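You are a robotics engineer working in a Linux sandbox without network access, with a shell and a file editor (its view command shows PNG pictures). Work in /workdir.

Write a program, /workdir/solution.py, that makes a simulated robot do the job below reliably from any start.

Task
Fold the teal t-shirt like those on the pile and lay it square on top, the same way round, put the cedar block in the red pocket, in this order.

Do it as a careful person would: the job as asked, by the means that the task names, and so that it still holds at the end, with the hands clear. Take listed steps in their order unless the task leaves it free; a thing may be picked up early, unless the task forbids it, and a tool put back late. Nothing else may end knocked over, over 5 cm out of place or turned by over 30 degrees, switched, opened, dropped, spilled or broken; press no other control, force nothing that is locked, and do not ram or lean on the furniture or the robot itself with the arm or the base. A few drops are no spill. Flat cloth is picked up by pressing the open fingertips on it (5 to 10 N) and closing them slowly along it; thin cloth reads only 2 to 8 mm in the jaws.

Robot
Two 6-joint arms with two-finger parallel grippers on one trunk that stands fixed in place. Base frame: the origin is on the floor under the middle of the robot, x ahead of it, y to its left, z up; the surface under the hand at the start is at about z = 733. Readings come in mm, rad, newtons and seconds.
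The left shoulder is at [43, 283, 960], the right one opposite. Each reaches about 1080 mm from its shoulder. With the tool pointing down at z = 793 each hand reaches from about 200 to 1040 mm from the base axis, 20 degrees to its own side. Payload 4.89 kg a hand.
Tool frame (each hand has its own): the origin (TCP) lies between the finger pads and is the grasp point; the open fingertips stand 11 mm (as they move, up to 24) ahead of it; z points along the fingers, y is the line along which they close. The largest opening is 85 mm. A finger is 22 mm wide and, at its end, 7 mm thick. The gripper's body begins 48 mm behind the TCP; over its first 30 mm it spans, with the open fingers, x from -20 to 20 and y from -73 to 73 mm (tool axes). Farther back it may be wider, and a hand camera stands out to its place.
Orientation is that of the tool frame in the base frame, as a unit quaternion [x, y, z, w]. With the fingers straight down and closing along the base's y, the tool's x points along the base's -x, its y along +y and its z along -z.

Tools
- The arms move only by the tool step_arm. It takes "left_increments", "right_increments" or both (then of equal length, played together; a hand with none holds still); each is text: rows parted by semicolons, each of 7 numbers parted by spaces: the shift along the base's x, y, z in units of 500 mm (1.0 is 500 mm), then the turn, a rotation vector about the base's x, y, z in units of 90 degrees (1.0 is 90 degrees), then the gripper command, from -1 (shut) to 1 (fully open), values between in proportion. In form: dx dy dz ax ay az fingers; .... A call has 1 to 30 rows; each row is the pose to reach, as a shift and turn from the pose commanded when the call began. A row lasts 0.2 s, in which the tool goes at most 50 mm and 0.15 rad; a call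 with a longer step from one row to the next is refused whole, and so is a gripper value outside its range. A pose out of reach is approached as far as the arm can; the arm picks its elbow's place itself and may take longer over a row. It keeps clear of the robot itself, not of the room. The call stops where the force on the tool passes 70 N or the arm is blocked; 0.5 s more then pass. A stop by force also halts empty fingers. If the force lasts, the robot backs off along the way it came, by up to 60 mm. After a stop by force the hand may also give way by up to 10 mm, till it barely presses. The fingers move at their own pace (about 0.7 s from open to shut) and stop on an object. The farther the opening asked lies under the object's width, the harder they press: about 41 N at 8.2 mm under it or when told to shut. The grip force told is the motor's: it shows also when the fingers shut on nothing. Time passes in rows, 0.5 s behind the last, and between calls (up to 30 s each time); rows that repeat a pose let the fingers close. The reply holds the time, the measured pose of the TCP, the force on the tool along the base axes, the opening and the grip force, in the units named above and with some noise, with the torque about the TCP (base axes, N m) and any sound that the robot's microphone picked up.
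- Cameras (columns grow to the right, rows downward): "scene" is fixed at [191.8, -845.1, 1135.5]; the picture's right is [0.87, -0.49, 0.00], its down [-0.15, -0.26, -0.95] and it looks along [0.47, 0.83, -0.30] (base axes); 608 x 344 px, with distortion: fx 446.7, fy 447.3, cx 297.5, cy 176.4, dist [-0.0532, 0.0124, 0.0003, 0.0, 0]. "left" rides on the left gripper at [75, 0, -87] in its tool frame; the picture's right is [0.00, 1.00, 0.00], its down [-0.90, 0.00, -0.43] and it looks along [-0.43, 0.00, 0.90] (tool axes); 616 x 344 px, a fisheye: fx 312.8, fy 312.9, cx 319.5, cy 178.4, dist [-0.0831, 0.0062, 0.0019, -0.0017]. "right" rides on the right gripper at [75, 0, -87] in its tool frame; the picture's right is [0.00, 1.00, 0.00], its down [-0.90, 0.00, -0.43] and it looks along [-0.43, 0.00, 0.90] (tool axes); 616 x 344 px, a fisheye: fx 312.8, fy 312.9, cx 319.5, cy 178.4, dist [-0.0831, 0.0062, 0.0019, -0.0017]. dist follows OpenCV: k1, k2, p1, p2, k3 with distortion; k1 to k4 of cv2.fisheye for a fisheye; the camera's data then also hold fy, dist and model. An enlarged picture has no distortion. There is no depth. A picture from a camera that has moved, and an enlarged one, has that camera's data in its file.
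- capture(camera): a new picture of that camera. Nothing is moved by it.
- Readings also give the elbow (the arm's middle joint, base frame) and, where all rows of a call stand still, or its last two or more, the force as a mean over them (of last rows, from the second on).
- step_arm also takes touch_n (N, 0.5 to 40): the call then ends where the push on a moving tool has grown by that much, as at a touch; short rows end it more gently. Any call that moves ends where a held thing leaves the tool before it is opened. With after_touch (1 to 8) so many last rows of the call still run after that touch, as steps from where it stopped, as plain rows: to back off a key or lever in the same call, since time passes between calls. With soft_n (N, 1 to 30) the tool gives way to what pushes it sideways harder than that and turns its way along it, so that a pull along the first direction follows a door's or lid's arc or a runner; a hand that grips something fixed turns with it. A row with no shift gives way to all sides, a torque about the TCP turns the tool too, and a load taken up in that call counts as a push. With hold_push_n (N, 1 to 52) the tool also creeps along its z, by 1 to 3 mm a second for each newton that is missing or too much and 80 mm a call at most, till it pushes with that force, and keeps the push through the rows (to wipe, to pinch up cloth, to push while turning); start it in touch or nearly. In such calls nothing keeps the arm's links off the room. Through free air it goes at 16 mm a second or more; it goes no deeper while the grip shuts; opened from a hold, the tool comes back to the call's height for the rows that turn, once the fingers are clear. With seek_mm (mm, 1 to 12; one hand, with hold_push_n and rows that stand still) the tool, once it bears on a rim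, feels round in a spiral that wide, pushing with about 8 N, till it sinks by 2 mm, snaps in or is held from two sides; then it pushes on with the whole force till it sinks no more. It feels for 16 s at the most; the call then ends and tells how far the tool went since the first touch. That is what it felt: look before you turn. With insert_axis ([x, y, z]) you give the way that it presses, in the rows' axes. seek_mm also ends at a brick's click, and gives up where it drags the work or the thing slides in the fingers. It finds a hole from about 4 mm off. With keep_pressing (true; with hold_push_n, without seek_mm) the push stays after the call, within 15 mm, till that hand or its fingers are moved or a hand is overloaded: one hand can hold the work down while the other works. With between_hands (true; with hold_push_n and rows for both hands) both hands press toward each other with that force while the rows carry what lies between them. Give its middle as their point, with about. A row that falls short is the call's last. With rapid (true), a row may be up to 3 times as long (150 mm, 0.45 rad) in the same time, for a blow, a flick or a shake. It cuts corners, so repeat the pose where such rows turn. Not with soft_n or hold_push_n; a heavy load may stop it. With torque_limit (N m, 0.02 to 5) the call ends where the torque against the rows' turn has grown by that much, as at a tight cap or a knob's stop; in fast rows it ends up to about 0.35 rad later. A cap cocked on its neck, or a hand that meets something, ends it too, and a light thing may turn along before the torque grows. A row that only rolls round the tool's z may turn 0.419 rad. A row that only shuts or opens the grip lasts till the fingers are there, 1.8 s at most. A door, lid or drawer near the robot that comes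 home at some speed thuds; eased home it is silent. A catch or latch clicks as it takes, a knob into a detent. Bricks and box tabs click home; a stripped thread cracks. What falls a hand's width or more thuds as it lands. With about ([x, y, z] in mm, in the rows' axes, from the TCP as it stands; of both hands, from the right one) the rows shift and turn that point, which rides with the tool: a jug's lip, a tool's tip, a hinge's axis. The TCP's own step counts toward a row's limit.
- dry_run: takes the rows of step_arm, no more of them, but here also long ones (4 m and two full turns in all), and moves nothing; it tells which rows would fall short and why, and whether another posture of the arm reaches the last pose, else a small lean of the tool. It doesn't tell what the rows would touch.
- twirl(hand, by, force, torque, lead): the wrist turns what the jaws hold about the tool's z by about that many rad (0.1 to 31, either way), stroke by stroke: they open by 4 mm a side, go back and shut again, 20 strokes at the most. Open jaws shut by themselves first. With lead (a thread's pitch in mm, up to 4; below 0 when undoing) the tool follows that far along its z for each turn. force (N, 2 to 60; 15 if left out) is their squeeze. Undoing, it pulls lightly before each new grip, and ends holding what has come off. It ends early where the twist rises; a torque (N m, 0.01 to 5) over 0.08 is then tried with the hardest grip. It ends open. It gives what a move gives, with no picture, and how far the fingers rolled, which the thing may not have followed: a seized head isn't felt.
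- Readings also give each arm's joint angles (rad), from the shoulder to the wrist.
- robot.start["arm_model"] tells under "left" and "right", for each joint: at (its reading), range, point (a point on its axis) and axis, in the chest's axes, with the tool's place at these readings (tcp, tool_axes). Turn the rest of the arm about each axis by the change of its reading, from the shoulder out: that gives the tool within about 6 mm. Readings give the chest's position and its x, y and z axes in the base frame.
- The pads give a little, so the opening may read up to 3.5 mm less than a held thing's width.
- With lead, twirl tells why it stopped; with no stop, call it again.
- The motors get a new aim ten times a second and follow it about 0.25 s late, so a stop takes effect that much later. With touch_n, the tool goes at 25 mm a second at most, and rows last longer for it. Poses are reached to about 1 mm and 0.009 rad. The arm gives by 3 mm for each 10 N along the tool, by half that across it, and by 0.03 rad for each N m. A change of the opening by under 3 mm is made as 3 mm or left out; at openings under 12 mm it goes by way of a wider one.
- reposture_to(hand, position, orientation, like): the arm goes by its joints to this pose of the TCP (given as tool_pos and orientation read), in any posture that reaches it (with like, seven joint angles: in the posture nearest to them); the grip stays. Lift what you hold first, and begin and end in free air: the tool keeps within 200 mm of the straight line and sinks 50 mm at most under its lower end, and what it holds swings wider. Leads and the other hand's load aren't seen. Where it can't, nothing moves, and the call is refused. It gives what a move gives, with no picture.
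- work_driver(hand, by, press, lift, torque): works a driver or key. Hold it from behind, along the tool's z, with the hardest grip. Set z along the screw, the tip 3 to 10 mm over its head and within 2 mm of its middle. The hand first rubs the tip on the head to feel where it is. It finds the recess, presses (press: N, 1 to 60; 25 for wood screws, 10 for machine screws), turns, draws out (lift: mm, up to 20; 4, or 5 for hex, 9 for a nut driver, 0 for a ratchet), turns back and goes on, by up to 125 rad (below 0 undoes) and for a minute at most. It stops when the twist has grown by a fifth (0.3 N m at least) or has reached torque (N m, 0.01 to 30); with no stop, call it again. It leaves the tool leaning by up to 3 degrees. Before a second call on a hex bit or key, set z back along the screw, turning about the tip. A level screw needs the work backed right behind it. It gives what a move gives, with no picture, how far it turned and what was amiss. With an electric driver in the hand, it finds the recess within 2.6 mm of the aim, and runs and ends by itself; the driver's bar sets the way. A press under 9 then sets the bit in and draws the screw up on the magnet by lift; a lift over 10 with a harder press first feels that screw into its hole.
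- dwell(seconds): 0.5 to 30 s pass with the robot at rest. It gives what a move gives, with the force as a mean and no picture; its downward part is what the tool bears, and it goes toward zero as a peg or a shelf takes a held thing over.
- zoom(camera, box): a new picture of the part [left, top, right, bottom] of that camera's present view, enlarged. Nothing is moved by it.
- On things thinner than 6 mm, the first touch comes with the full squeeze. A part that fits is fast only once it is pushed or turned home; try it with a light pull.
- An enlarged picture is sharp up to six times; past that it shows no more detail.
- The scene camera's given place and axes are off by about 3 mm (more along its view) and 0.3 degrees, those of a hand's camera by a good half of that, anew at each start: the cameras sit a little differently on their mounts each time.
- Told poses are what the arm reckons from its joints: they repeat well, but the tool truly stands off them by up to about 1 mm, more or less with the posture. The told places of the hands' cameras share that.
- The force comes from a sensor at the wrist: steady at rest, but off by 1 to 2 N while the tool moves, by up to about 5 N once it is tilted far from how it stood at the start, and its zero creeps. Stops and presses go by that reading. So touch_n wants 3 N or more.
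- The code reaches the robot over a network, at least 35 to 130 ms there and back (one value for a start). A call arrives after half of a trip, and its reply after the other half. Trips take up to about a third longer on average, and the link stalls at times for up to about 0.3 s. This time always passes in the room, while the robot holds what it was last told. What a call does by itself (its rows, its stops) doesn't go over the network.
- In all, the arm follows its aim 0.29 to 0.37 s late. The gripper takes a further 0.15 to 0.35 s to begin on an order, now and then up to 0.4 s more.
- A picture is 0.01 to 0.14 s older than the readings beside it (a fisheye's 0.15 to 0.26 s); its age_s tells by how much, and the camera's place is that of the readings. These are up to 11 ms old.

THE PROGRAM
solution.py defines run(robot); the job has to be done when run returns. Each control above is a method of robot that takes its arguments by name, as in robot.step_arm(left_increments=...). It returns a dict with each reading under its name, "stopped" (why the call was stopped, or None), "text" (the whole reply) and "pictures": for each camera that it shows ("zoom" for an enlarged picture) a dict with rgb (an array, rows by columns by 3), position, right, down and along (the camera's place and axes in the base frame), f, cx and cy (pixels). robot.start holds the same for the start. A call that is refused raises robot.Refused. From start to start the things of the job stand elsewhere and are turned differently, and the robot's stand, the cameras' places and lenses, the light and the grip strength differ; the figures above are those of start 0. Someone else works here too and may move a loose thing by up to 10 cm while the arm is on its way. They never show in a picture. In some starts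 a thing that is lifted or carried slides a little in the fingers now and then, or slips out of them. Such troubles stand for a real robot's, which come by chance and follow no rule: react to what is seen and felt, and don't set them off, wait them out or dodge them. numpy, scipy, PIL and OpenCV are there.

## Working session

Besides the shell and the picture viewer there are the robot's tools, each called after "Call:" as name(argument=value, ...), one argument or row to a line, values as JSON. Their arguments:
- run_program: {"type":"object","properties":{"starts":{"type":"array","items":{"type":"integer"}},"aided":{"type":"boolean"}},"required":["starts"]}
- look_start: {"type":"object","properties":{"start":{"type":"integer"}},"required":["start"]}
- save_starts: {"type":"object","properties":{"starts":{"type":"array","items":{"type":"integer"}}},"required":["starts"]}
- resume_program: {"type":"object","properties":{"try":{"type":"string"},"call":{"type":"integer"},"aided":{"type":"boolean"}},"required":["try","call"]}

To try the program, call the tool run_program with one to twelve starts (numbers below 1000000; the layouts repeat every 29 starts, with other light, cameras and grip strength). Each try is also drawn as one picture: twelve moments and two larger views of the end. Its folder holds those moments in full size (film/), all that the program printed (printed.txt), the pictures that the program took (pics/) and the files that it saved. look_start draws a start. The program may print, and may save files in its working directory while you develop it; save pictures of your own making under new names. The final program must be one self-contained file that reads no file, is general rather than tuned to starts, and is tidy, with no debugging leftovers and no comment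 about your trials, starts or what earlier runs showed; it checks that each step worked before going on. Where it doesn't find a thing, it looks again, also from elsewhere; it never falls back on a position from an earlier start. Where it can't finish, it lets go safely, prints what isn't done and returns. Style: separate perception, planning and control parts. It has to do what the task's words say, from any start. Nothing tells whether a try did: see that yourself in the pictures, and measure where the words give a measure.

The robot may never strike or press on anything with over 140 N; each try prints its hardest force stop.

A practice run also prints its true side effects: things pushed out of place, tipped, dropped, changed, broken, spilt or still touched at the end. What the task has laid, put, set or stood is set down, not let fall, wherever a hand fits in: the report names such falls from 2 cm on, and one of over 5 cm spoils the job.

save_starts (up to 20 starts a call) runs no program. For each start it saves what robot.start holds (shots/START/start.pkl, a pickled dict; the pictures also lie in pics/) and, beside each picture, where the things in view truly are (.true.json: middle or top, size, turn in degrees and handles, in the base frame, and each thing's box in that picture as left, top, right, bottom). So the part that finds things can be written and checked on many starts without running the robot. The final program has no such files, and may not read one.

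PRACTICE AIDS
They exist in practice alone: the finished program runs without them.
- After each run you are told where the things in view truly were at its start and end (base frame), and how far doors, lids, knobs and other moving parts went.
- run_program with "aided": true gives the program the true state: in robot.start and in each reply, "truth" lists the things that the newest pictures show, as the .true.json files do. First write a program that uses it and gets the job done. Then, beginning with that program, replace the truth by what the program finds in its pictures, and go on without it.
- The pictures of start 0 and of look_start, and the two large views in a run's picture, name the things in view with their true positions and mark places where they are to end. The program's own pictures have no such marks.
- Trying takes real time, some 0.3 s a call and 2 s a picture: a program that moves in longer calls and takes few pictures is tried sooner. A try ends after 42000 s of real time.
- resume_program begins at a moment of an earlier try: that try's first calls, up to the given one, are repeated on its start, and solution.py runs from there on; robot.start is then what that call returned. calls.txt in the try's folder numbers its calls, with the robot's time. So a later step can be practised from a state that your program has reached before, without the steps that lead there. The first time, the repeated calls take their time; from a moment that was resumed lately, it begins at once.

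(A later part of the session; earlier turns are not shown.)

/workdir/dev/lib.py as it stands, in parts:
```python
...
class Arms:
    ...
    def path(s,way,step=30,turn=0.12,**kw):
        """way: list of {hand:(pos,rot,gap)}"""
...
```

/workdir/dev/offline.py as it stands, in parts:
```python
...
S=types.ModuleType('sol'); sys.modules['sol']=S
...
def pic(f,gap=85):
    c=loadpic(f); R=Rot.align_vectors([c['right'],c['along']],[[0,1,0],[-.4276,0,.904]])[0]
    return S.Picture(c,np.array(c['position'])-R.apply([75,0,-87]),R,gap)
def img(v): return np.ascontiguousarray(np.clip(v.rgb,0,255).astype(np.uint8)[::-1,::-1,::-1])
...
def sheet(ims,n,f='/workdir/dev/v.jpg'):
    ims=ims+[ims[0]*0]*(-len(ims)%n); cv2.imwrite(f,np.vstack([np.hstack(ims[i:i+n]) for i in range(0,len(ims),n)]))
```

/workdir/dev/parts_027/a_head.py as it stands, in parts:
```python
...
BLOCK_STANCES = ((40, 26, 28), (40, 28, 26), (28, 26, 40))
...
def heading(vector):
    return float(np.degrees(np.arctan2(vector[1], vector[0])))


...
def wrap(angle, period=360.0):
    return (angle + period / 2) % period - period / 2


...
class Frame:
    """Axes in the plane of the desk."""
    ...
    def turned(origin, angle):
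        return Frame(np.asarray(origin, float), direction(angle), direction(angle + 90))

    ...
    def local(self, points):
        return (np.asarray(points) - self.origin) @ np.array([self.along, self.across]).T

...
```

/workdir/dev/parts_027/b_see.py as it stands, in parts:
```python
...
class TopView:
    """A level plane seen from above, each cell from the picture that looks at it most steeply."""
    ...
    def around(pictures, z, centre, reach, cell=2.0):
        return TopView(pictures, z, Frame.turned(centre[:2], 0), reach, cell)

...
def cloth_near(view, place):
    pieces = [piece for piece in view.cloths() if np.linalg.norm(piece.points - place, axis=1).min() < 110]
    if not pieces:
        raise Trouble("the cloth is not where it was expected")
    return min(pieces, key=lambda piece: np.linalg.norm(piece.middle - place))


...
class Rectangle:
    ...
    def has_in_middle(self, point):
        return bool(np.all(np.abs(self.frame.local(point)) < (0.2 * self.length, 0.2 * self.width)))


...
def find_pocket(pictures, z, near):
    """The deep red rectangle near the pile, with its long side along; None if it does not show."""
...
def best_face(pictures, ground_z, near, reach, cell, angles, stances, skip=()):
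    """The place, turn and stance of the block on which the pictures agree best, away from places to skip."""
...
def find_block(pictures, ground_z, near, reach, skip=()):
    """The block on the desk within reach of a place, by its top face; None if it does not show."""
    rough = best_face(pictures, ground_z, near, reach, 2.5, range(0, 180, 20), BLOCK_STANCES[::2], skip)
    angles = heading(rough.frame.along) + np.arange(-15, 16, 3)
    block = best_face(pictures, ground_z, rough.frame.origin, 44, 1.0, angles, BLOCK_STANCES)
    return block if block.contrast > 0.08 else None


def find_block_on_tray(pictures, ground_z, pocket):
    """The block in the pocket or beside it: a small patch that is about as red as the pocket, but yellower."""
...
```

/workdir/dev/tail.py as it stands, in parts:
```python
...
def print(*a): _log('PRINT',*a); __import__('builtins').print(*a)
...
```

```bash
cd /workdir; cat dev/parts/c_plan.py dev/parts/d_ctl.py; cat dev/offline.py
```

```text
# ---------------------------------------------------------------------------------------------
# Planning
# ---------------------------------------------------------------------------------------------

TOOL_DOWN = Rotation.from_quat([0, 1, 0, 0])
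ARM_BASE = {hand: np.array([60.0, 420.0 * SIDE[hand], 960.0]) for hand in HANDS}
TOOL_LENGTH, WRIST_LINK, WRIST_OFFSET = 242.0, 100.0, 134.0
LONGEST_STRETCH = 798.0  # from the shoulder to the wrist, with the elbow still bent

PINCH_LEAN = 24.0  # the most that a hand may lean and still pinch flat cloth
PILE_TO_WORK = 374.0  # from the pile's middle to that of a shirt laid beside it, with room for the hands
FOLD_TAKE_UP = 4.0  # the cloth that goes into half the bend of a fold
# The ways that carry an edge over a fold, as (way on, height) in shares of their span. The side is
# drawn out taut; the hem goes high, so that it does not drag the layers that it comes to lie on.
SIDE_ARC = ((0, 0), (0.1, 0.13), (0.28, 0.29), (0.46, 0.33), (0.68, 0.19), (0.9, 0.03), (1, 0))
HEM_ARC = ((0.1, 0.14), (0.3, 0.34), (0.56, 0.47), (0.81, 0.29), (0.95, 0.11), (1, 0))

# How wide each kind of pinch begins, and how far its middle lies from the cloth's edge.
FOLD_GAP = 42.0
EDGE_GAP, EDGE_INSET = 34.0, 14.0
SLEEVE_GAP, SLEEVE_INSET = 36.0, 22.0
RIDGE_GAP, RIDGE_INSET = 84.0, 32.0

# Where the fingertips stop short of a pinched part's mirror image, since it unrolls once let go.
SLEEVE_SLACK, CORNER_SLACK, HEM_SLACK = 36.0, 44.0, 4.0
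RIDGE_TO_MIDDLE = 30.0  # from the fingertips on the ridge to the packet's middle once it has unrolled
# How far the fingers trail at the end of each move.
SIDE_LEAN, HEM_LEAN, LAY_LEAN = 40.0, 30.0, 45.0

# Where the top of the pile is patted, as (way from its middle toward the collar, places across).
FIRST_PATS = ((52, (-42, 42)), (84, (30, 0, -30)), (52, (-14, 14)), (15, (34, 0, -34)),
              (-22, (-34, 0, 34)), (-58, (34, -34)), (-89, (-34, 0, 34)))
LAST_PATS = ((90, (14, -14)), (66, (-22, 22)), (30, (22, -22)), (-40, (-22, 22)), (-80, (22, -22)))

BLOCK_GRIP_HEIGHT = 10.0  # of the fingertips over the block's foot
BLOCK_CARRY_HEIGHT = 30.0  # of the block's foot over the desk


@dataclass
class Pose:
    """Where the fingertips meet, how the tool is turned and how wide it is open."""
    tip: np.ndarray
    rotation: Rotation
    gap: float

    @staticmethod
    def upright(point, z, yaw, gap):
        """Fingers down, the camera behind them as seen along yaw, closing across yaw."""
        return Pose(at_height(point, z), Rotation.from_euler("z", yaw, degrees=True) * TOOL_DOWN, gap)

    @property
    def tcp(self):
        return self.backed(FINGER_LENGTH).tip

    def backed(self, way):
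        return replace(self, tip=self.tip - self.rotation.apply(UP * way))

    def shifted(self, shift=(0, 0), up=0.0):
        return replace(self, tip=self.tip + at_height(shift, up))

    def opened(self, gap):
        return replace(self, gap=gap)

    def leaning(self, toward, angle, about=None):
        """The fingers swung to point toward a level direction, about their tips or another point."""
        swing = Rotation.from_rotvec(np.cross(at_height(unit(toward[:2]), 0), UP) * np.radians(angle))
        about = self.tip if about is None else about
        return Pose(about + swing.apply(self.tip - about), swing * self.rotation, self.gap)


def fingertip_lag(gap):
    """How far the open fingertips stand behind the place where they meet."""
    return 57 - np.sqrt(57 ** 2 - (gap / 2 - 6.3) ** 2)


def reaches(hand, pose):
    fingers = pose.rotation.apply(UP)
    wrist = pose.tcp - TOOL_LENGTH * fingers - ARM_BASE[hand]
    swing = np.degrees(np.arcsin(min(1.0, WRIST_OFFSET / np.linalg.norm(wrist[:2]))))
    elbow_axis = at_height(direction(heading(wrist) + SIDE[hand] * swing + 90), 0)
    forearm_end = wrist - WRIST_LINK * unit(np.cross(fingers, elbow_axis)) + SIDE[hand] * WRIST_OFFSET * elbow_axis
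    return np.linalg.norm(forearm_end) < LONGEST_STRETCH


def in_reach(hand, pose, toward=None, about=None):
    """The pose, leaning no more than the arm needs to get there."""
    toward = pose.tip - ARM_BASE[hand] if toward is None else toward
    for angle in range(0, 56, 2):
        leaning = pose.leaning(toward, angle, about)
        if reaches(hand, leaning):
            return leaning
    raise Trouble(f"the {hand} hand does not reach far enough")


def viewpoint(hand, place, z, height, aside=0.0):
    """A pose from which the hand's camera sees a place clear of the fingers."""
    pose = Pose.upright(place[:2] + np.array([52 - 0.21 * height, aside]), z + height, 0, FULL_GAP)
    return in_reach(hand, pose, about=at_height(place, z))


def over_fold(start, end, arc):
    """Points on the way over a fold, each with the share of the span that lies behind it."""
    return [(start + share * (end - start) + UP * height * np.linalg.norm(end - start), share)
            for share, height in arc]


def trailing(hand, pose, way, angle):
    """The pose with its fingers trailing behind along a way, by as much of an angle as the arm allows."""
    for lean in np.arange(angle, 0, -2.0):
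        if reaches(hand, pose.leaning(-way, lean)):
            return pose.leaning(-way, lean).shifted(up=0.3 * lean)
    return in_reach(hand, pose)


def work_area(shirt, pile):
    """Axes away from the robot and to its left, at the near end of the free place that the shirt lies on."""
    desk = Frame.turned(shirt.frame.point(225 * shirt.scale), wrap(heading(pile.frame.along), 90))
    front = desk.local(shirt.cloth.points)[:, 0].min()
    to_pile = desk.local(pile.frame.origin)[1]
    aside = np.clip(to_pile - np.sign(to_pile) * PILE_TO_WORK, -100, 100)
    return replace(desk, origin=desk.point(front, aside))


@dataclass
class FirstGrips:
    """The two pinches on the first fold line, and the pull that brings the far one within reach."""
    near_hand: str
    near: Pose
    far: Pose
    away: np.ndarray
    pull: np.ndarray


def plan_first_grips(frame, scale, width, desk, z):
    """Pinches at the hem and the shoulder, on the side of the shirt that `frame.across` points to."""
    line = width / 2 + FOLD_TAKE_UP
    shoulder = scale * np.interp(line / scale, HALF_PATTERN[6:3:-1, 1], HALF_PATTERN[6:3:-1, 0])
    near, far = sorted((frame.point(24, line), frame.point(shoulder - 15, line)), key=lambda p: p @ desk.along)
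    far_hand = "left" if frame.across @ desk.across > 0 else "right"
    away = unit(far - near)
    near_pose, far_pose = (Pose.upright(point, z, heading(away), FOLD_GAP) for point in (near, far))
    outward = unit(near - frame.point(235 * scale))
    for way in range(0, 260, 10):
        if reaches(far_hand, far_pose.shifted(way * outward, 40).leaning(away, PINCH_LEAN)):
            return FirstGrips(OTHER[far_hand], near_pose, far_pose, away, outward * (way + 25 * (way > 0)))
    raise Trouble("the shirt lies too far away")


def plan_first_fold(held, hang, shirt_middle, desk, z):
    """Lift the shirt by its fold line, turn it across the desk and lay it face down, away from the robot."""
    bar = held["left"].tip[:2] - held["right"].tip[:2]
    middle = held["right"].tip[:2] + bar / 2
    turn = wrap(heading(desk.across) - heading(bar))
    yaw = wrap(heading(bar), 180)

    def both(centre, height, share):
        half = direction(heading(bar) + share * turn) * (np.linalg.norm(bar) / 2 + 2)
        return {hand: in_reach(hand, Pose.upright(centre + SIDE[hand] * half, z + height, yaw + share * turn, 0))
                for hand in HANDS}

    inward = shirt_middle - middle
    end = hang - 28
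    start = desk.point(end - hang - 72)
    lift = [both(middle + 0.05 * inward, 60, 0),
            both(middle + 0.6 * inward - 40 * desk.along, 0.56 * hang, 0.05),
            both(shirt_middle - 80 * desk.along, 0.92 * hang, 0.25),
            both((shirt_middle + start) / 2 - 30 * desk.along, hang + 80, 0.62),
            both(start, hang + 95, 1)]
    descent = ((hang + 72, hang + 10), (hang - 8, hang - 22), (0.53 * hang, 0.49 * hang), (40, 41), (0, 11))
    lay = [both(desk.point(end - back), height, 1) for back, height in descent]
    return lift, lay


def plan_second_grips(frame, scale, cloth, line, z):
    """Pinches on the hem corner and the sleeve tip, as far as they still lie outside the second fold line."""
    local = frame.local(cloth.points)
    sleeve = local[local[:, 0] > 230 * scale]
    depth = sleeve[:, 1].min()
    sleeve_grip = sleeve[sleeve[:, 1] < depth + 4, 0].mean() + 4, depth + SLEEVE_INSET
    corner_grip = 20, local[np.abs(local[:, 0] - 22) < 6, 1].min() + EDGE_INSET
    sleeve_hand = "left" if frame.along[1] > 0 else "right"
    parts = ((sleeve_hand, sleeve_grip, SLEEVE_GAP), (OTHER[sleeve_hand], corner_grip, EDGE_GAP))
    grips = {hand: Pose.upright(frame.point(*point), z, heading(-frame.along), gap)
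             for hand, point, gap in parts if point[1] < -line - 20}
    if not grips:
        raise Trouble("something sticks out where it can't be folded in")
    return sleeve_hand, grips


def side_by_side(middle, away, half, z, gap, far_hand):
    """Both hands close together, one beyond the other and leaning apart, closing across `away`."""
    far = Pose.upright(middle + half * away, z, heading(away), gap).leaning(-away, 4)
    near = Pose.upright(middle - half * away, z, heading(away), gap).leaning(away, 21)
    for extra in range(0, 30, 2):
        poses = {far_hand: far.leaning(away, extra), OTHER[far_hand]: near.leaning(away, extra)}
        if all(reaches(hand, pose.shifted(up=40)) for hand, pose in poses.items()):
            break
    return poses, extra


def far_hand_at(middle):
    return "left" if middle[1] > 0 else "right"


def plan_pull(frame, scale, width, desk, z):
    """How far to draw the shirt in, so that both hands will reach both of its ends."""
    room = desk.local(frame.point(220 * scale, -width / 2))[0] + 20
    for pull in np.arange(0, room, 10):
        ends = [frame.point(along, -pull) for along in (10, 410 * scale)]
        far_hand = far_hand_at(np.mean(ends, axis=0))
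        if all(side_by_side(end, frame.across, width / 2 - 20, z, 0, far_hand)[1] <= 2 for end in ends):
            return pull
    return max(room, 0.0)


def plan_second_fold(frame, grips, sleeve_hand, line, pull, z):
    """Draw the shirt in, then carry its near side over a fold that lies `line` from the middle."""
    way = [{} for _ in SIDE_ARC]
    for hand, grip in grips.items():
        along, across = frame.local(grip.tip[:2])
        start = at_height(frame.point(along, across - pull), z + 10)
        landing = -across - 2 * line - (SLEEVE_SLACK if hand == sleeve_hand else CORNER_SLACK) - pull
        end = at_height(frame.point(along, landing), z + (18 if hand == sleeve_hand else 11))
        for poses, (point, share) in zip(way, over_fold(start, end, SIDE_ARC)):
            poses[hand] = trailing(hand, Pose(point, grip.rotation, 0), frame.across, SIDE_LEAN * share)
    return way


def plan_hem_fold(strip, desk, z):
    """Pinches near both corners of the strip's hem, and the way that lays them on its shoulders."""
    frame = strip.frame.facing(desk.along)
    far_hand = far_hand_at(frame.point(strip.length / 2))
    near, far = sorted(strip.corners, key=lambda corner: corner @ frame.across)
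    half = max(np.linalg.norm(far - near) / 2 - 24, 56)
    start = at_height(frame.point(EDGE_INSET), z + 4)
    end = at_height(frame.point(strip.length - EDGE_INSET - HEM_SLACK, -3), z + 34)
    grips, _ = side_by_side(start[:2], unit(far - near), half, z, EDGE_GAP, far_hand)
    way = []
    for point, share in over_fold(start, end, HEM_ARC):
        poses, _ = side_by_side(point[:2], frame.across, half + 3, point[2], 0, far_hand)
        way.append({hand: trailing(hand, pose, frame.along, HEM_LEAN * max(0.0, 2 * share - 1))
                    for hand, pose in poses.items()})
    return grips, way


def plan_ridge_grip(packet, z):
    """The wide pinch over the middle of the packet's fold; `packet.frame.along` points to its open end."""
    point = packet.frame.point(RIDGE_INSET - packet.length / 2)
    yaw = wrap(heading(packet.frame.across), 180)
    return in_reach("left", Pose.upright(point, z, yaw, RIDGE_GAP), direction(yaw)), yaw


def plan_stacking(packet, yaw, pile, z, pile_z):
    """Lift the packet by its ridge, and lay it on the pile open end first with its other face up."""
    grip = packet.frame.point(RIDGE_INSET - packet.length / 2)
    inward, collar = packet.frame.along, pile.frame.along
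    hang = packet.length - 40
    end = pile.frame.point(-RIDGE_TO_MIDDLE)
    end_yaw = yaw + wrap(heading(-collar) - heading(inward))
    lift = [Pose.upright(grip + 15 * inward, z + 55, yaw, 0),
            Pose.upright(grip + 0.4 * hang * inward, z + 0.85 * hang, yaw, 0),
            Pose.upright(grip + 0.8 * hang * inward, pile_z + hang + 40, yaw, 0),
            Pose.upright(end + hang * collar, pile_z + hang + 32, end_yaw, 0)]
    lay = []
    for share in (0, 0.15, 0.35, 0.6, 0.85, 1):
        height = hang * (0.6 * (1 - share) + 0.4 * np.sqrt(1 - share ** 2)) + 14 + 8 * share
        pose = Pose.upright(end + hang * (1 - share) * collar, pile_z + height, end_yaw, 0)
        lay.append(pose.leaning(collar, LAY_LEAN * min(1.0, 1.3 * share)))
    return ([{"left": in_reach("left", pose)} for pose in way] for way in (lift, lay))


def plan_smoothing(pile, z):
    """Pat the top of the pile flat with open fingertips, spread its collar, and pat it once more."""
    yaw = wrap(heading(pile.frame.along), 180)

    def tips(along, across, height, gap=FULL_GAP):
        pose = Pose.upright(pile.frame.point(along, across), z + height - fingertip_lag(gap), yaw, gap)
        return {"left": in_reach("left", pose)}

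    def pats(rows, low):
        return [tips(along, across, height) for along, places in rows for across in places
                for height in (55, low, low, 55)]

    stroke = ((60, 30), (5, 30), (5, 30), (5, 45), (5, 60), (5, 75), (60, 75))
    spreading = [tips(along, 0, height, gap) for along in (55, 80) for height, gap in stroke]
    return [tips(52, -42, 90), *pats(FIRST_PATS, 2), *spreading, *pats(LAST_PATS, -3)]


def plan_block_grip(hand, block, long_way):
    """Fingers on the block's two ends or on its two sides, open no wider than need be."""
    closing = block.frame.along if long_way else block.frame.across
    yaw = wrap(heading(closing) - 90 + 25 * SIDE[hand], 180) - 25 * SIDE[hand]
    span = block.size[0 if long_way else 1]
    grip = Pose.upright(block.frame.origin + (2, 0), block.foot_z + BLOCK_GRIP_HEIGHT, yaw, span + 14)
    return in_reach(hand, grip, direction(yaw)), span


# ---------------------------------------------------------------------------------------------
# Control
# ---------------------------------------------------------------------------------------------

ROWS_A_CALL = 30
TURN_A_ROW = 0.12  # rad


class Hands:
    """Moves the two hands and reads their sensors. A way is a list of {hand: Pose}."""

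    def __init__(self, robot):
        self.robot = robot
        self.reading = robot.start
        self.asked_gap = {hand: min(self.gap(hand), FULL_GAP) for hand in HANDS}

    def gap(self, hand):
        return self.reading[f"{hand}_finger_gap"]

    def holds(self, hand):
        return self.gap(hand) > self.asked_gap[hand] + 0.7 and self.reading[f"{hand}_grasp_force"] > 5

    def pose(self, hand):
        rotation = Rotation.from_quat(self.reading[f"{hand}_orientation"])
        tcp = np.array(self.reading[f"{hand}_tool_pos"], float)
        return Pose(tcp, rotation, self.asked_gap[hand]).backed(-FINGER_LENGTH)

    def poses(self, hands=HANDS):
        return {hand: self.pose(hand) for hand in hands}

    def _row_text(self, hand, pose):
        now = self.pose(hand)
        turn = (pose.rotation * now.rotation.inv()).as_rotvec() / (np.pi / 2)
        fingers = np.clip(2 * pose.gap / FULL_GAP - 1, -1, 1)
        return " ".join(f"{value:.5f}" for value in (*(pose.tcp - now.tcp) / 500, *turn, fingers))

    def _play(self, rows, **options):
        """Run rows in one call; returns why it was stopped, or None."""
        increments = {f"{hand}_increments": ";".join(self._row_text(hand, row[hand]) for row in rows)
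                      for hand in rows[0]}
        try:
            self.reading = self.robot.step_arm(**increments, **options)
        except self.robot.Refused as refusal:
            raise Trouble(f"a move was refused: {refusal}") from refusal
        self.asked_gap.update({hand: pose.gap for hand, pose in rows[-1].items()})
        return self.reading["stopped"]

    def _rows(self, way, stride):
        now = self.poses({hand for poses in way for hand in poses})
        rows = []
        for poses in way:
            goal = {**now, **poses}
            turns = {hand: (goal[hand].rotation * now[hand].rotation.inv()).as_rotvec() for hand in now}
            count = max(max(np.linalg.norm(goal[hand].tcp - now[hand].tcp) / stride,
                            np.linalg.norm(turns[hand]) / TURN_A_ROW) for hand in now)
            for share in np.linspace(0, 1, int(count) + 2)[1:]:
                rows.append({hand: Pose(pose.tip + share * (goal[hand].tip - pose.tip),
                                        Rotation.from_rotvec(share * turns[hand]) * pose.rotation, goal[hand].gap)
                             for hand, pose in now.items()})
            now = goal
        return rows

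    def follow(self, way, stride=44.0, tolerance=18.0):
        """Go along a way, `stride` mm a row, and make sure that the hands got there."""
        rows = self._rows(way, stride)
        for first in range(0, len(rows), ROWS_A_CALL):
            part = rows[first:first + ROWS_A_CALL]
            stopped = self._play(part)
            if stopped:
                raise Trouble(f"a move was cut short: {stopped}")
            if any(np.linalg.norm(self.pose(hand).tip - pose.tip) > tolerance for hand, pose in part[-1].items()):
                raise Trouble("a hand did not get where it was sent")

    def move(self, poses, stride=44.0):
        self.follow([poses], stride)

    def move_toward(self, poses, stride=44.0):
        """Like move, where it does not matter if the arms fall short."""
        self.follow([poses], stride, np.inf)

    def sink(self, hand, depth, force=4.0):
        """Go down gently, and stop where something pushes back; tells whether it did."""
        rows = self._rows([{hand: self.pose(hand).shifted(up=-depth)}], max(4.0, depth / (ROWS_A_CALL - 1)))
        return bool(self._play(rows, touch_n=force))

    def touch_down(self, hand, depth):
        if not self.sink(hand, depth):
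            raise Trouble(f"the {hand} hand felt nothing under it")

    def pinch(self, hands):
        """Press the open fingertips on the cloth just below them and close them along it."""
        for hand in hands:
            self.touch_down(hand, 34)
        self._play([{hand: pose.shifted(up=-2) for hand, pose in self.poses(hands).items()}])
        self._play([{hand: pose.shifted(up=fingertip_lag(pose.gap) - 1.7).opened(0)
                     for hand, pose in self.poses(hands).items()}])
        self._confirm_cloth(hands)

    def gather(self, hand):
        """Like a pinch, from wide open: the hand rises as its fingertips swing forward."""
        self.touch_down(hand, 56)
        start = self.pose(hand)
        gaps = np.linspace(start.gap, 18, int((start.gap - 14) / 6) + 1)
        closing = [start.backed(fingertip_lag(start.gap) - fingertip_lag(before) + 0.1 * k).opened(gap)
                   for k, (before, gap) in enumerate(zip(gaps, gaps[1:]), 1)]
        self._play([{hand: pose} for pose in [start] * 3 + closing + [closing[-1].opened(0)]], hold_push_n=9)
        self._confirm_cloth([hand])

    def _confirm_cloth(self, hands):
        self._play([{hand: pose.shifted(up=7) for hand, pose in self.poses(hands).items()}] * 3)
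        if any(self.gap(hand) < 0.7 for hand in hands):
            raise Trouble("a pinch missed the cloth")

    def let_go(self, hands, gap=28.0, rise=0.0, back=40.0):
        """Open, draw back along the fingers and go up."""
        self.move_toward({hand: pose.shifted(up=rise).opened(gap) for hand, pose in self.poses(hands).items()})
        opened = self.poses(hands)
        drawn = {hand: pose.backed(back) for hand, pose in opened.items()}
        self.follow([opened, drawn, {hand: pose.shifted(up=35) for hand, pose in drawn.items()}], 22, np.inf)

    def pictures(self, hands):
        self.reading = self.robot.dwell(seconds=0.5)
        poses = self.poses(hands)
        return [Picture(self.robot.capture(camera=hand)["pictures"][hand], pose.tcp, pose.rotation, self.gap(hand))
                for hand, pose in poses.items()]

    def look_from(self, poses):
        self.move_toward(poses)
        return self.pictures(poses)


import sys,glob,json,cv2,numpy as np
sys.path.insert(0,'/workdir/dev')
from geo import truth,loadpic
import types
S=types.ModuleType('sol'); sys.modules['sol']=S
exec(compile(''.join(open(f).read() for f in sorted(glob.glob('/workdir/dev/parts/*.py'))),'sol','exec'),S.__dict__)
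from scipy.spatial.transform import Rotation as Rot
def pic(f,gap=85):
    c=loadpic(f); R=Rot.align_vectors([c['right'],c['along']],[[0,1,0],[-.4276,0,.904]])[0]
    return S.Picture(c,np.array(c['position'])-R.apply([75,0,-87]),R,gap)
def img(v): return np.ascontiguousarray(np.clip(v.rgb,0,255).astype(np.uint8)[::-1,::-1,::-1])
def dots(im,v,P,col,r=0):
    o=v.points[-1,-1]; a=(v.points[-2,-1]-o)/v.cell**2; b=(v.points[-1,-2]-o)/v.cell**2
    for p in np.atleast_2d(P): cv2.circle(im,(int(round((p[:2]-o)@b)),int(round((p[:2]-o)@a))),r,col,-1)
def sheet(ims,n,f='/workdir/dev/v.jpg'):
    ims=ims+[ims[0]*0]*(-len(ims)%n); cv2.imwrite(f,np.vstack([np.hstack(ims[i:i+n]) for i in range(0,len(ims),n)]))
```

```bash
cd /workdir; python3 -c "
import cv2,numpy as np
d='runs/028_start290018/pics/'
ims=[cv2.imread(d+f'{n}_right.png') for n in (159,163,166,170,178,182)]
cv2.imwrite('dev/v.jpg',np.vstack([np.hstack(ims[i:i+2]) for i in (0,2,4)]))
"
```

```text
(no output)
```

View /workdir/dev/v.jpg

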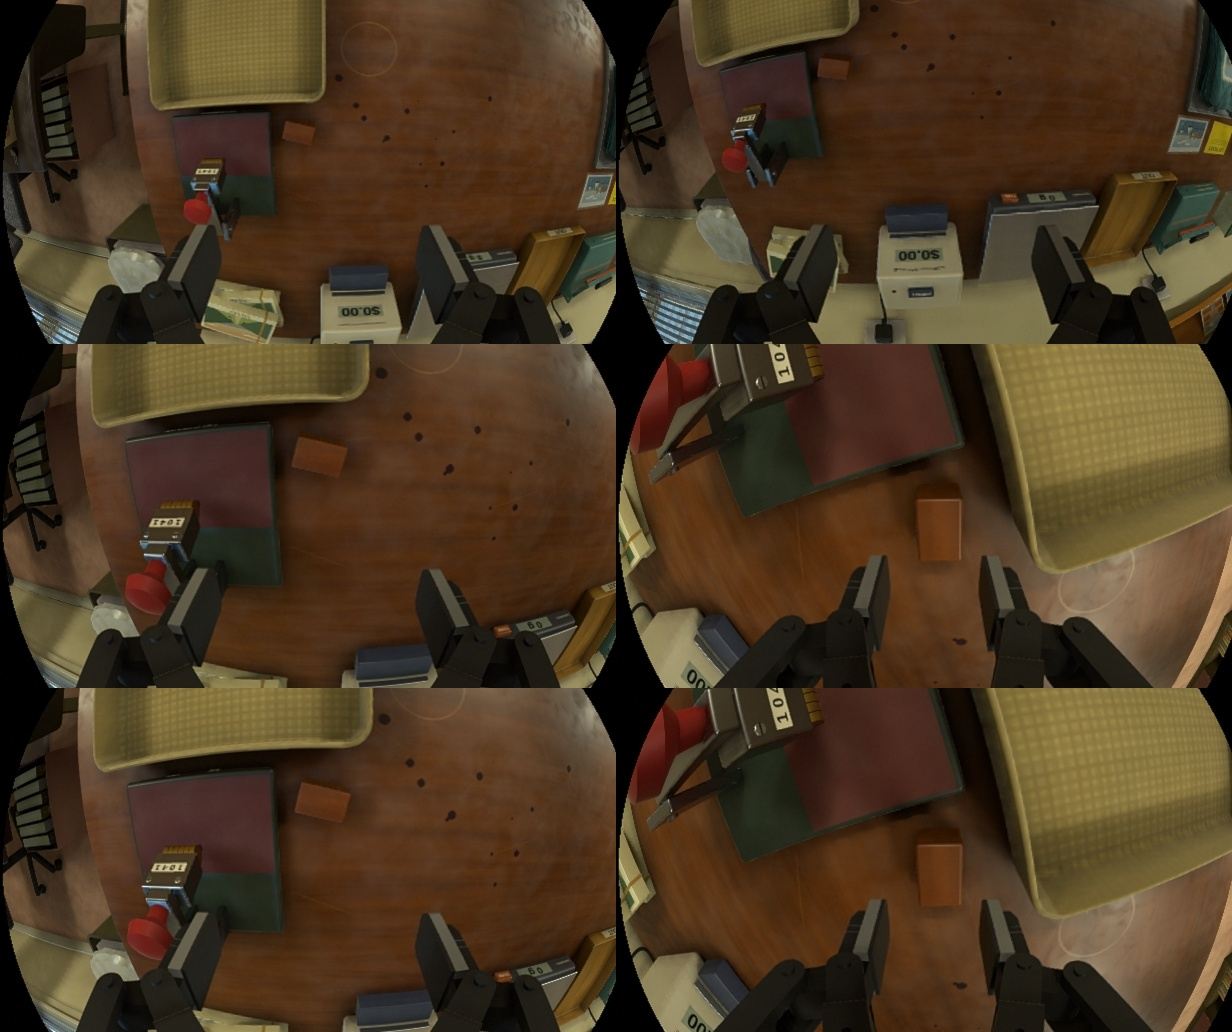

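```bash
cd /workdir/dev; cat > t20.py <<'E'
from offline import *
d='/workdir/runs/028_start290018/pics/'
z=739
for zz in (737,739,741):
  b=S.find_block([pic(d+'166_right.png')],zz,np.array([898,-214.]),130); print(b.frame.origin,S.heading(b.frame.along),b.size,b.contrast)
  p=pic(d+'170_right.png',40)
  r=S.best_face([p],zz,b.frame.origin,60,2.5,range(0,180,20),S.BLOCK_STANCES[::2]); print(' rough',r.frame.origin,S.heading(r.frame.along),r.size,r.contrast)
  a=S.find_block([p],zz,b.frame.origin,60); print(' ',a)
v=S.TopView([p],z+28,b.frame,60,0.25)
cv2.imwrite('v.jpg',img(v))
E
python3 t20.py; ls /workdir/runs/028_start319020/pics | grep png | tail -22 | tr '\n' ' '
```

```text
[ 899.05352887 -216.67118877] 77.0 (40, 26, 28) 0.38656631112098694
 rough [ 897.33719358 -276.8546931 ] 40.0 (40, 26, 28) 0.3710271418094635
  Block(frame=Frame(origin=array([ 893.48700897, -275.3795394 ]), along=array([0.57357644, 0.81915204]), across=array([-0.81915204,  0.57357644])), size=(28, 26, 40), foot_z=737, contrast=0.12060011923313141)
[ 898.54024962 -216.68697044] 77.0 (40, 26, 28) 0.38760173320770264
 rough [ 898.3414738  -275.26350574] 140.0 (40, 26, 28) 0.3332156538963318
  Block(frame=Frame(origin=array([ 893.9069377 , -274.68480927]), along=array([-0.82903757,  0.5591929 ]), across=array([-0.5591929 , -0.82903757])), size=(28, 26, 40), foot_z=739, contrast=0.12459313869476318)
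[ 898.52714125 -216.73765674] 74.0 (40, 26, 28) 0.3817305862903595
 rough [ 896.81080596 -276.92116107] 40.0 (40, 26, 28) 0.35265037417411804
  Block(frame=Frame(origin=array([ 892.96062135, -275.44600737]), along=array([0.57357644, 0.81915204]), across=array([-0.81915204,  0.57357644])), size=(28, 26, 40), foot_z=741, contrast=0.1263904571533203)
212_left.png 215_left.png 219_left.png 227_left.png 230_left.png 233_left.png 237_right.png 240_right.png 244_right.png 247_right.png 250_right.png 254_right.png 257_right.png 261_right.png 264_right.png 267_right.png 271_left.png 274_left.png 278_right.png 282_right.png 286_left.png 289_left.png 
```

View /workdir/dev/v.jpg

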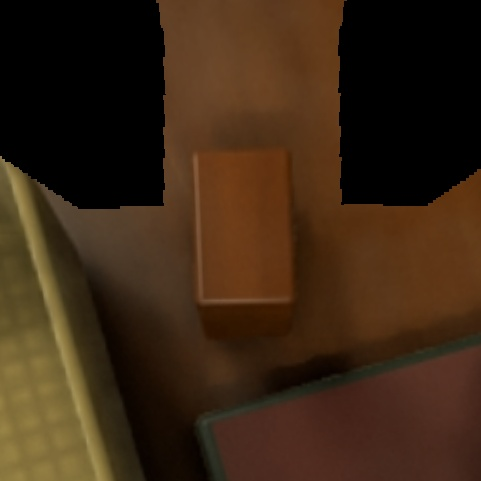

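```bash
cd /workdir; python3 -c "
import cv2,numpy as np
d='runs/028_start319020/pics/'
ims=[cv2.imread(d+f'{n}_left.png') for n in (215,227,230,233)]
cv2.imwrite('dev/v.jpg',np.vstack([np.hstack(ims[i:i+2]) for i in (0,2)]))
"; cat dev/t6.py; cat dev/t12.py; cat dev/geo.py
```

```text
from offline import *
import re
for d in sorted(glob.glob('/workdir/runs/0'+sys.argv[1]+'_*')):
    log=open(d+'/log.txt').read()
    if 'block [' not in log: continue
    z=float(re.search(r'survey z (\S+)',log)[1]); s=int(re.findall(r'start(\d+)',d)[0]); n=re.search(r'pile \S+ \[(.*?), (.*?)\]',log); c=np.array([float(n[1])-165,float(n[2])-35])
    fs=sorted(glob.glob(d+'/pics/*left.png')); print(s,end=' '); k=max(i for i,f in enumerate(fs) if f<sorted(glob.glob(d+'/pics/*zoom.png'))[-1])
    for f in fs[k+2:k+9]:
        p=pic(f); pk=np.linalg.norm(p.position[:2]+(55,0)-c)<90 and S.find_pocket([p],z+12,c)
        if pk:
            b=S.find_block_on_tray([p],z+5,pk)
            print('h%d'%(p.position[2]-z),*([*pk.frame.local(b.frame.origin).round().astype(int),b.size[0],round(float(b.contrast),2)] if b else '-'),end=' | ')
    print()
import sys,glob,re,numpy as np
sys.path.insert(0,'/workdir/dev')
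from offline import *
ims=[];D=[]
for d in sorted(glob.glob('/workdir/runs/%s_*'%sys.argv[1])):
    fs=[f for f in sorted(glob.glob(d+'/pics/*.png')) if 'left' in f or 'right' in f]
    P=[pic(f) for f in fs]; pairs=[]
    for k in range(len(fs)-1):
        if 'left' in fs[k] and 'left' in fs[k+1]:
            dd=P[k+1].position-P[k].position
            if -125<dd[1]<-70 and -20<dd[0]<110 and abs(dd[2])<50 and P[k].position[2]>1100: pairs.append(P[k:k+2])
    a,b=pairs[0],pairs[-1]
    pl=a[0].position[:2]+(142,-30)
    c=S.cloth_near(S.TopView.around(a,770,pl,260),pl); pl=c.middle
    pz=S.print_height(a,pl,np.arange(735,820,2.))+4
    pile=S.read_rectangle(S.cloth_near(S.TopView.around(a,pz-12,pl,260),pl).points,0)
    tz=S.print_height(b,pl,pz+np.arange(-14,60,2.))
    top=S.cloth_near(S.TopView.around(b,tz-10,pl,260),pl); r=S.read_rectangle(top.points,S.heading(pile.frame.along))
    print(d[-3:],'size %+.0f %+.0f'%(r.length-pile.length,r.width-pile.width),'turn %.1f'%S.wrap(S.heading(r.frame.along)-S.heading(pile.frame.along)),'off',pile.frame.local(r.frame.origin).round(),'past pile',pile.overhang(top.points).round(),'past own',r.overhang(top.points).round(),'dz',tz-pz)
    def stamp(P,z):
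        c=S.cloth_near(S.TopView.around(P,z,pl,200,1.),pl); q=pile.frame.local(c.printed); e=pile.frame.local(c.points); return np.r_[np.percentile(q[:,0],97),np.mean(np.percentile(q[:,1],[3,97])),e[:,0].max(),e[abs(e[:,1])<50,0].min()].round()
    print('      pile',stamp(a,pz-4),'mine',stamp(b,tz)); D.append(stamp(b,tz)-stamp(a,pz-4))
    if len(sys.argv)>2 and d[-3:] in sys.argv[2]:
        im=img(S.TopView(a,pz-6,pile.frame,(140,130),.7)); h,w=im.shape[:2]; A,B=int(pile.length/1.4),int(pile.width/1.4); cv2.rectangle(im,(w//2-B,h//2-A),(w//2+B,h//2+A),(255,0,255),1); ims.append(im)
    elif len(sys.argv)>2: continue
    v=S.TopView(b,tz-6,pile.frame,(140,130),.7); im=img(v); im=np.clip(im*(110/np.median(im[...,1][100:300,100:270])),0,255).astype(np.uint8)
    h,w=im.shape[:2]; A,B=int(pile.length/1.4),int(pile.width/1.4); cv2.rectangle(im,(w//2-B,h//2-A),(w//2+B,h//2+A),(255,0,255),1); cv2.putText(im,d[-3:],(3,22),0,.7,(0,255,255),2); ims.append(im)
sheet(ims,4)
print(np.mean(D,0),np.std(D,0))
import numpy as np, cv2, json, pickle
def project(cam,P):
    P=np.asarray(P,float); d=P-np.asarray(cam['position'])
    x=d@np.asarray(cam['right']); y=d@np.asarray(cam['down']); z=d@np.asarray(cam['along'])
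    k=cam.get('dist'); fy=cam.get('fy',cam['f'])
    if cam.get('model')=='fisheye':
        r=np.hypot(x,y)+1e-9; t=np.arctan2(r,z); t2=t*t
        td=t*(1+t2*(k[0]+t2*(k[1]+t2*(k[2]+t2*k[3]))))
        u=cam['f']*td*x/r+cam['cx']; v=fy*td*y/r+cam['cy']; ok=t<1.15
    else:
        zz=np.maximum(z,1e-6); a=x/zz;b=y/zz; r2=a*a+b*b; ok=(z>0)&(r2<1.2)
        if k is not None:
            s=1+r2*(k[0]+r2*(k[1]+r2*k[4]))
            a,b=a*s+2*k[2]*a*b+k[3]*(r2+2*a*a), b*s+k[2]*(r2+2*b*b)+2*k[3]*a*b
        u=cam['f']*a+cam['cx']; v=fy*b+cam['cy']
    return u,v,ok
def ortho(cam,z,x0,x1,y0,y1,res=1.0):
    # up = +x, left = +y
    xs=np.arange(x1,x0,-res); ys=np.arange(y1,y0,-res)
    X,Y=np.meshgrid(xs,ys,indexing='ij')
    u,v,ok=project(cam,np.stack([X,Y,np.full_like(X,z)],-1))
    u[~ok]=-10
    return cv2.remap(cam['rgb'],u.astype('f'),v.astype('f'),cv2.INTER_CUBIC)
def truth(s):
    th={}
    for c in ['scene','left','right']:
        for t in json.load(open(f'/workdir/shots/{s}/pics/000_{c}.true.json'))['things']:
            n=t['name']
            if n.startswith('folded'):
                if n in th and th[n]['centre'][2]>=t['centre'][2]: continue
            th[n]=t
    return th
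def loadpic(path):
    c=json.load(open(path[:-4]+'.json')); c['rgb']=cv2.imread(path)[:,:,::-1].copy(); return c
```

View /workdir/dev/v.jpg

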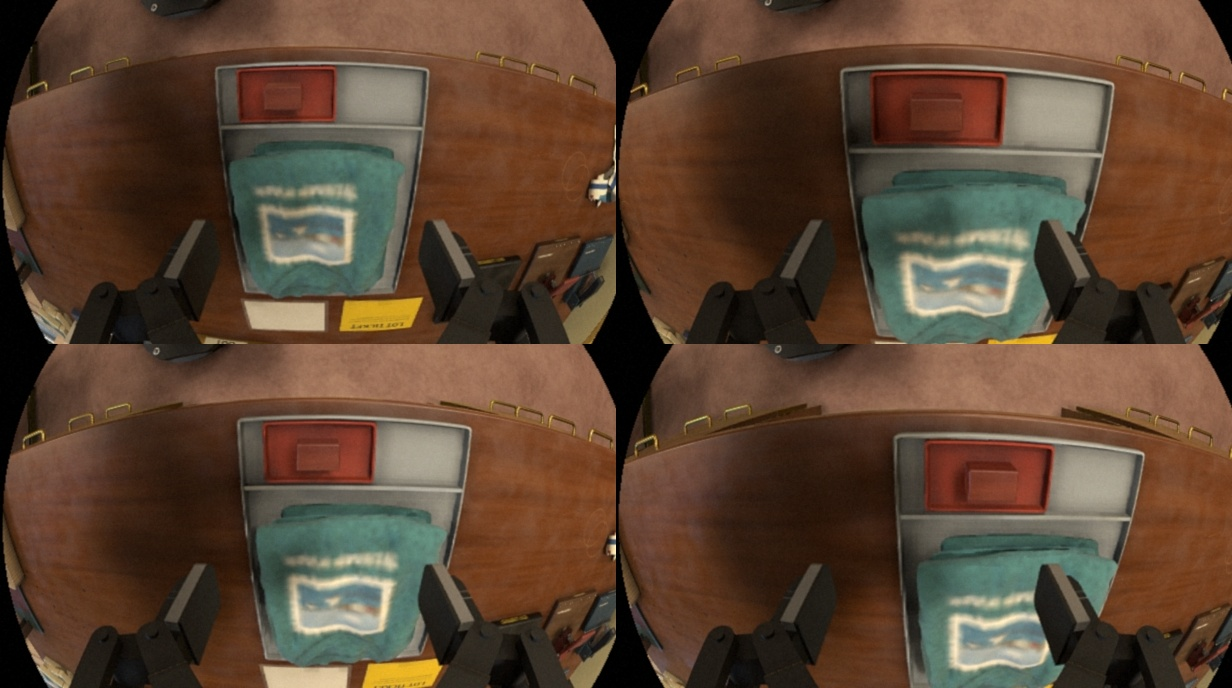

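```bash
cd /workdir/dev; cat > t21.py <<'E'
# collect the pictures that show the pocket
from offline import *
import re,pickle,os
from multiprocessing import Pool
def one(d):
    fs=[f for f in sorted(glob.glob(d+'/pics/*.png')) if 'left' in f or 'right' in f]
    if len(fs)<20: return []
    P=[pic(f) for f in fs]; pairs=[]
    for k in range(len(fs)-1):
        if 'left' in fs[k] and 'left' in fs[k+1]:
            dd=P[k+1].position-P[k].position
            if -125<dd[1]<-70 and -20<dd[0]<110 and abs(dd[2])<50 and P[k].position[2]>1100: pairs.append(k)
    if not pairs: return []
    a=P[pairs[0]:pairs[0]+2]
    pl=a[0].position[:2]+(142,-30)
    z=a[0].position[2]-330-23-87
    try: pl=S.cloth_near(S.TopView.around(a,770,pl,260),pl).middle
    except Exception: return []
    c=pl-(165,35); out=[]
    for f,p in zip(fs[pairs[-1]+2:],P[pairs[-1]+2:]):
        if 'left' in f and np.linalg.norm(p.position[:2]+(55,0)-c)<110 and p.position[2]-z<365:
            out.append((f,z,c))
    return out
if __name__=='__main__':
    ds=[d for d in sorted(glob.glob('/workdir/runs/0*_*')) if int(os.path.basename(d)[:3])>=13]
    with Pool(4) as p: R=sum(p.map(one,ds),[])
    pickle.dump(R,open('pocket_pics.pkl','wb')); print(len(R),len({os.path.dirname(r[0]) for r in R}))
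E
time python3 t21.py; nproc
```

```text
171 75
2
real	0m21.665s
user	0m29.532s
sys	0m5.035s
```

```bash
cd /workdir/dev; cat > t22.py <<'E'
from offline import *
import pickle,os
R=pickle.load(open('pocket_pics.pkl','rb')); ims=[]; out=[]
for k,(f,z,c) in enumerate(R):
    p=pic(f); pk=S.find_pocket([p],z+12,c)
    if not pk: print('no pocket',f,round(p.position[2]-z)); continue
    b=S.find_block_on_tray([p],z+5,pk)
    fr=S.Frame.turned(pk.frame.origin,S.wrap(S.heading(pk.frame.across),180))
    im=img(S.TopView([p],z+33,fr,(36,56),1.)); im=np.clip(im*(150/np.median(im[20:50,20:90,2])),0,255).astype(np.uint8)
    cv2.putText(im,'%d %s'%(len(out),'%.2f'%b.contrast if b else '-'),(1,10),0,.38,(0,255,255),1); ims.append(im); out.append((f,z,c))
pickle.dump(out,open('pocket_pics2.pkl','wb'))
sheet(ims,14)
E
python3 t22.py
```

```text
no pocket /workdir/runs/023_start123/pics/215_left.png 186
no pocket /workdir/runs/023_start304/pics/207_left.png 180
no pocket /workdir/runs/028_start319020/pics/196_left.png 185
no pocket /workdir/runs/028_start319020/pics/219_left.png 181
```

View /workdir/dev/v.jpg

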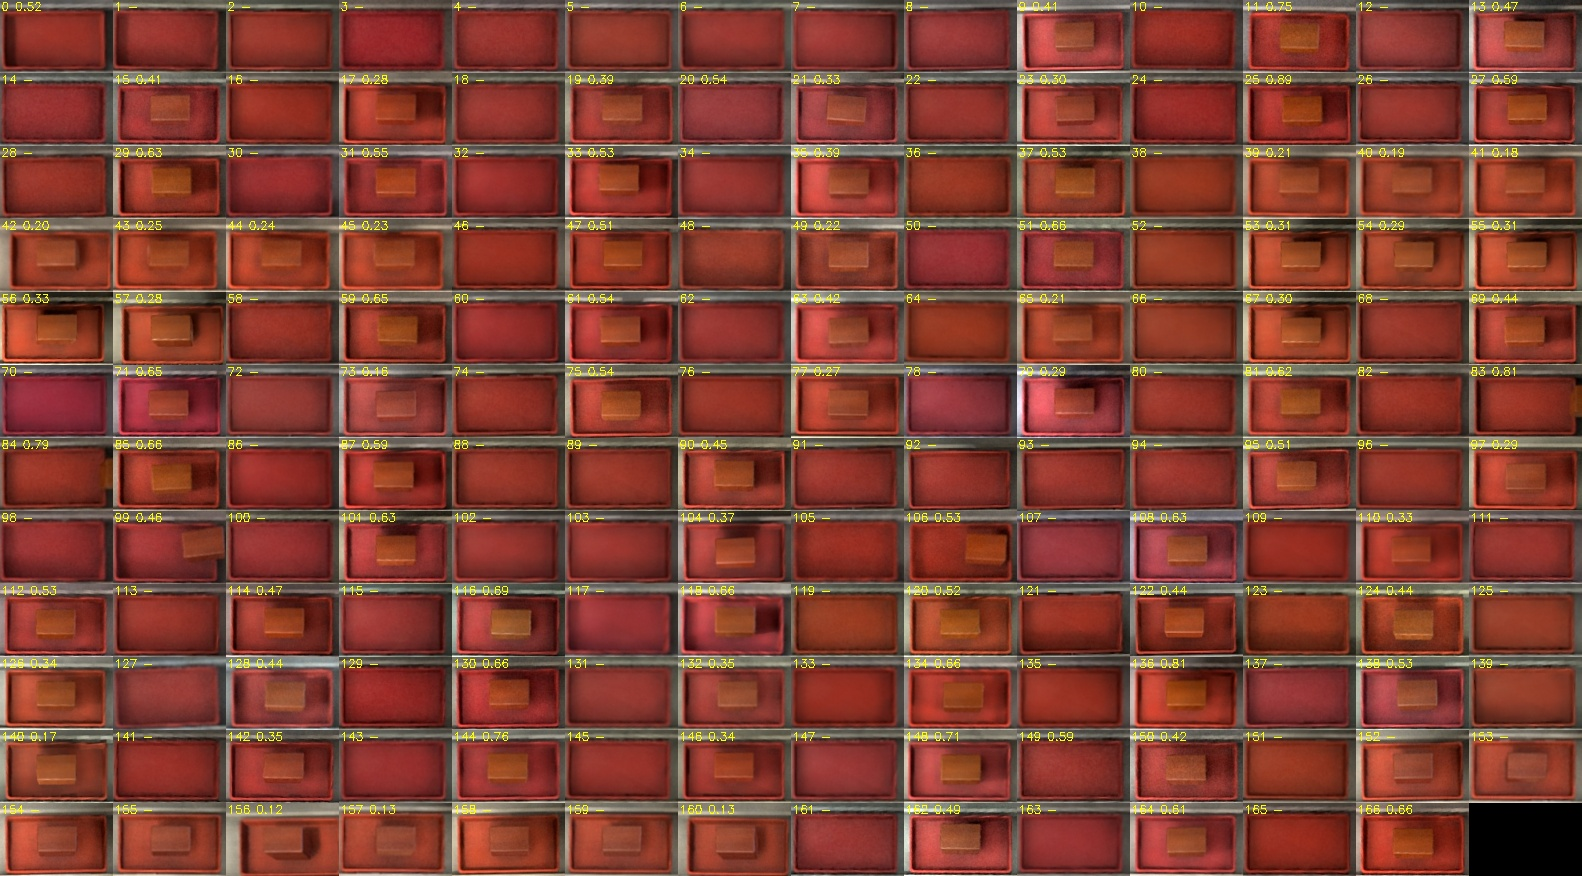

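```bash
cd /workdir/dev; cat > t23.py <<'E'
from offline import *
import pickle,os
from scipy import ndimage
R=pickle.load(open('pocket_pics2.pkl','rb'))
def outline(pictures,gz,pocket,sig=1.0):
    best=(0,)
    for size in S.BLOCK_STANCES[::2]:
      for turn in (0,90):
        fr=S.Frame.turned(pocket.frame.origin,S.heading(pocket.frame.along)+turn)
        view=S.TopView(pictures,gz+size[2],fr,40,1.0)
        shade=np.log(view.rgb+10); edges=[]
        for axis in (0,1):
            slope=ndimage.gaussian_filter1d(shade,sig,axis,order=1)
            st=np.linalg.norm(ndimage.uniform_filter1d(slope,int(.7*size[1-axis]),1-axis),axis=2)
            noise=np.median(st[22:-22,22:-22])
            st=ndimage.maximum_filter1d(st,5,axis)
            edges+=[np.roll(st,sign*(size[axis]//2),axis) for sign in (1,-1)]
        loc=pocket.frame.local(view.points)
        sc=np.min(edges,0)*(abs(loc[...,0])<15)*(abs(loc[...,1])<9)
        k=np.unravel_index(sc.argmax(),sc.shape)
        best=max(best,(float(sc[k]),float(noise),turn,size[0],tuple(loc[k].round())))
    return best
A=[];B=[]
for k,(f,z,c) in enumerate(R):
    p=pic(f); pk=S.find_pocket([p],z+12,c); b=S.find_block_on_tray([p],z+5,pk)
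    has=(b is not None and pk.has_in_middle(b.frame.origin)) or 152<=k<=160
    o=outline([p],z+5,pk); (A if has else B).append((round(o[0],4),k,round(o[1],4),round(p.position[2]-z),o[2],o[3]))
    if b and not has: print('other',k,f[14:],pk.frame.local(b.frame.origin).round())
print(sorted(A)[:20]); print(sorted(B)[-15:])
E
python3 t23.py
```

```text
other 0 013_start29/pics/157_left.png [-147.  -16.]
other 20 015_start97/pics/191_left.png [-88.  36.]
other 83 023_start123/pics/207_left.png [-67.   0.]
other 84 023_start123/pics/210_left.png [-67.  -2.]
other 99 023_start320/pics/194_left.png [-34.  -4.]
other 106 023_start323/pics/194_left.png [-26.   1.]
other 149 028_start29000/pics/170_left.png [-112.   20.]
[(0.0425, 156, 0.0191, 260, 0, 40), (0.0427, 42, 0.0264, 261, 0, 40), (0.0429, 39, 0.0269, 261, 0, 40), (0.0442, 65, 0.0276, 261, 0, 40), (0.0513, 40, 0.023, 311, 0, 40), (0.0529, 77, 0.019, 261, 0, 40), (0.053, 155, 0.0208, 310, 0, 40), (0.0597, 160, 0.0204, 260, 0, 40), (0.0606, 110, 0.0282, 259, 0, 40), (0.0614, 19, 0.029, 260, 0, 40), (0.0631, 97, 0.0168, 260, 0, 40), (0.064, 142, 0.0285, 262, 0, 40), (0.0659, 44, 0.0292, 261, 0, 40), (0.0666, 41, 0.0284, 262, 0, 40), (0.0666, 63, 0.0267, 260, 0, 40), (0.073, 150, 0.0304, 261, 0, 40), (0.0738, 132, 0.0245, 260, 0, 40), (0.0752, 134, 0.021, 259, 0, 40), (0.0757, 128, 0.023, 260, 0, 40), (0.076, 61, 0.024, 260, 0, 40)]
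[(0.0205, 14, 0.0089, 350, 0, 40), (0.0213, 3, 0.0077, 350, 90, 28), (0.0214, 1, 0.007, 349, 90, 28), (0.0214, 80, 0.0072, 350, 90, 40), (0.0225, 92, 0.0127, 260, 90, 28), (0.0233, 10, 0.0139, 350, 0, 28), (0.0233, 24, 0.0105, 350, 0, 28), (0.0234, 129, 0.0117, 352, 0, 28), (0.0238, 82, 0.0118, 351, 0, 28), (0.0244, 84, 0.013, 352, 0, 28), (0.0244, 149, 0.0109, 350, 90, 28), (0.0246, 83, 0.0106, 260, 0, 40), (0.025, 123, 0.0137, 350, 0, 28), (0.0278, 99, 0.0112, 260, 0, 40), (0.0288, 106, 0.0122, 261, 90, 28)]
```

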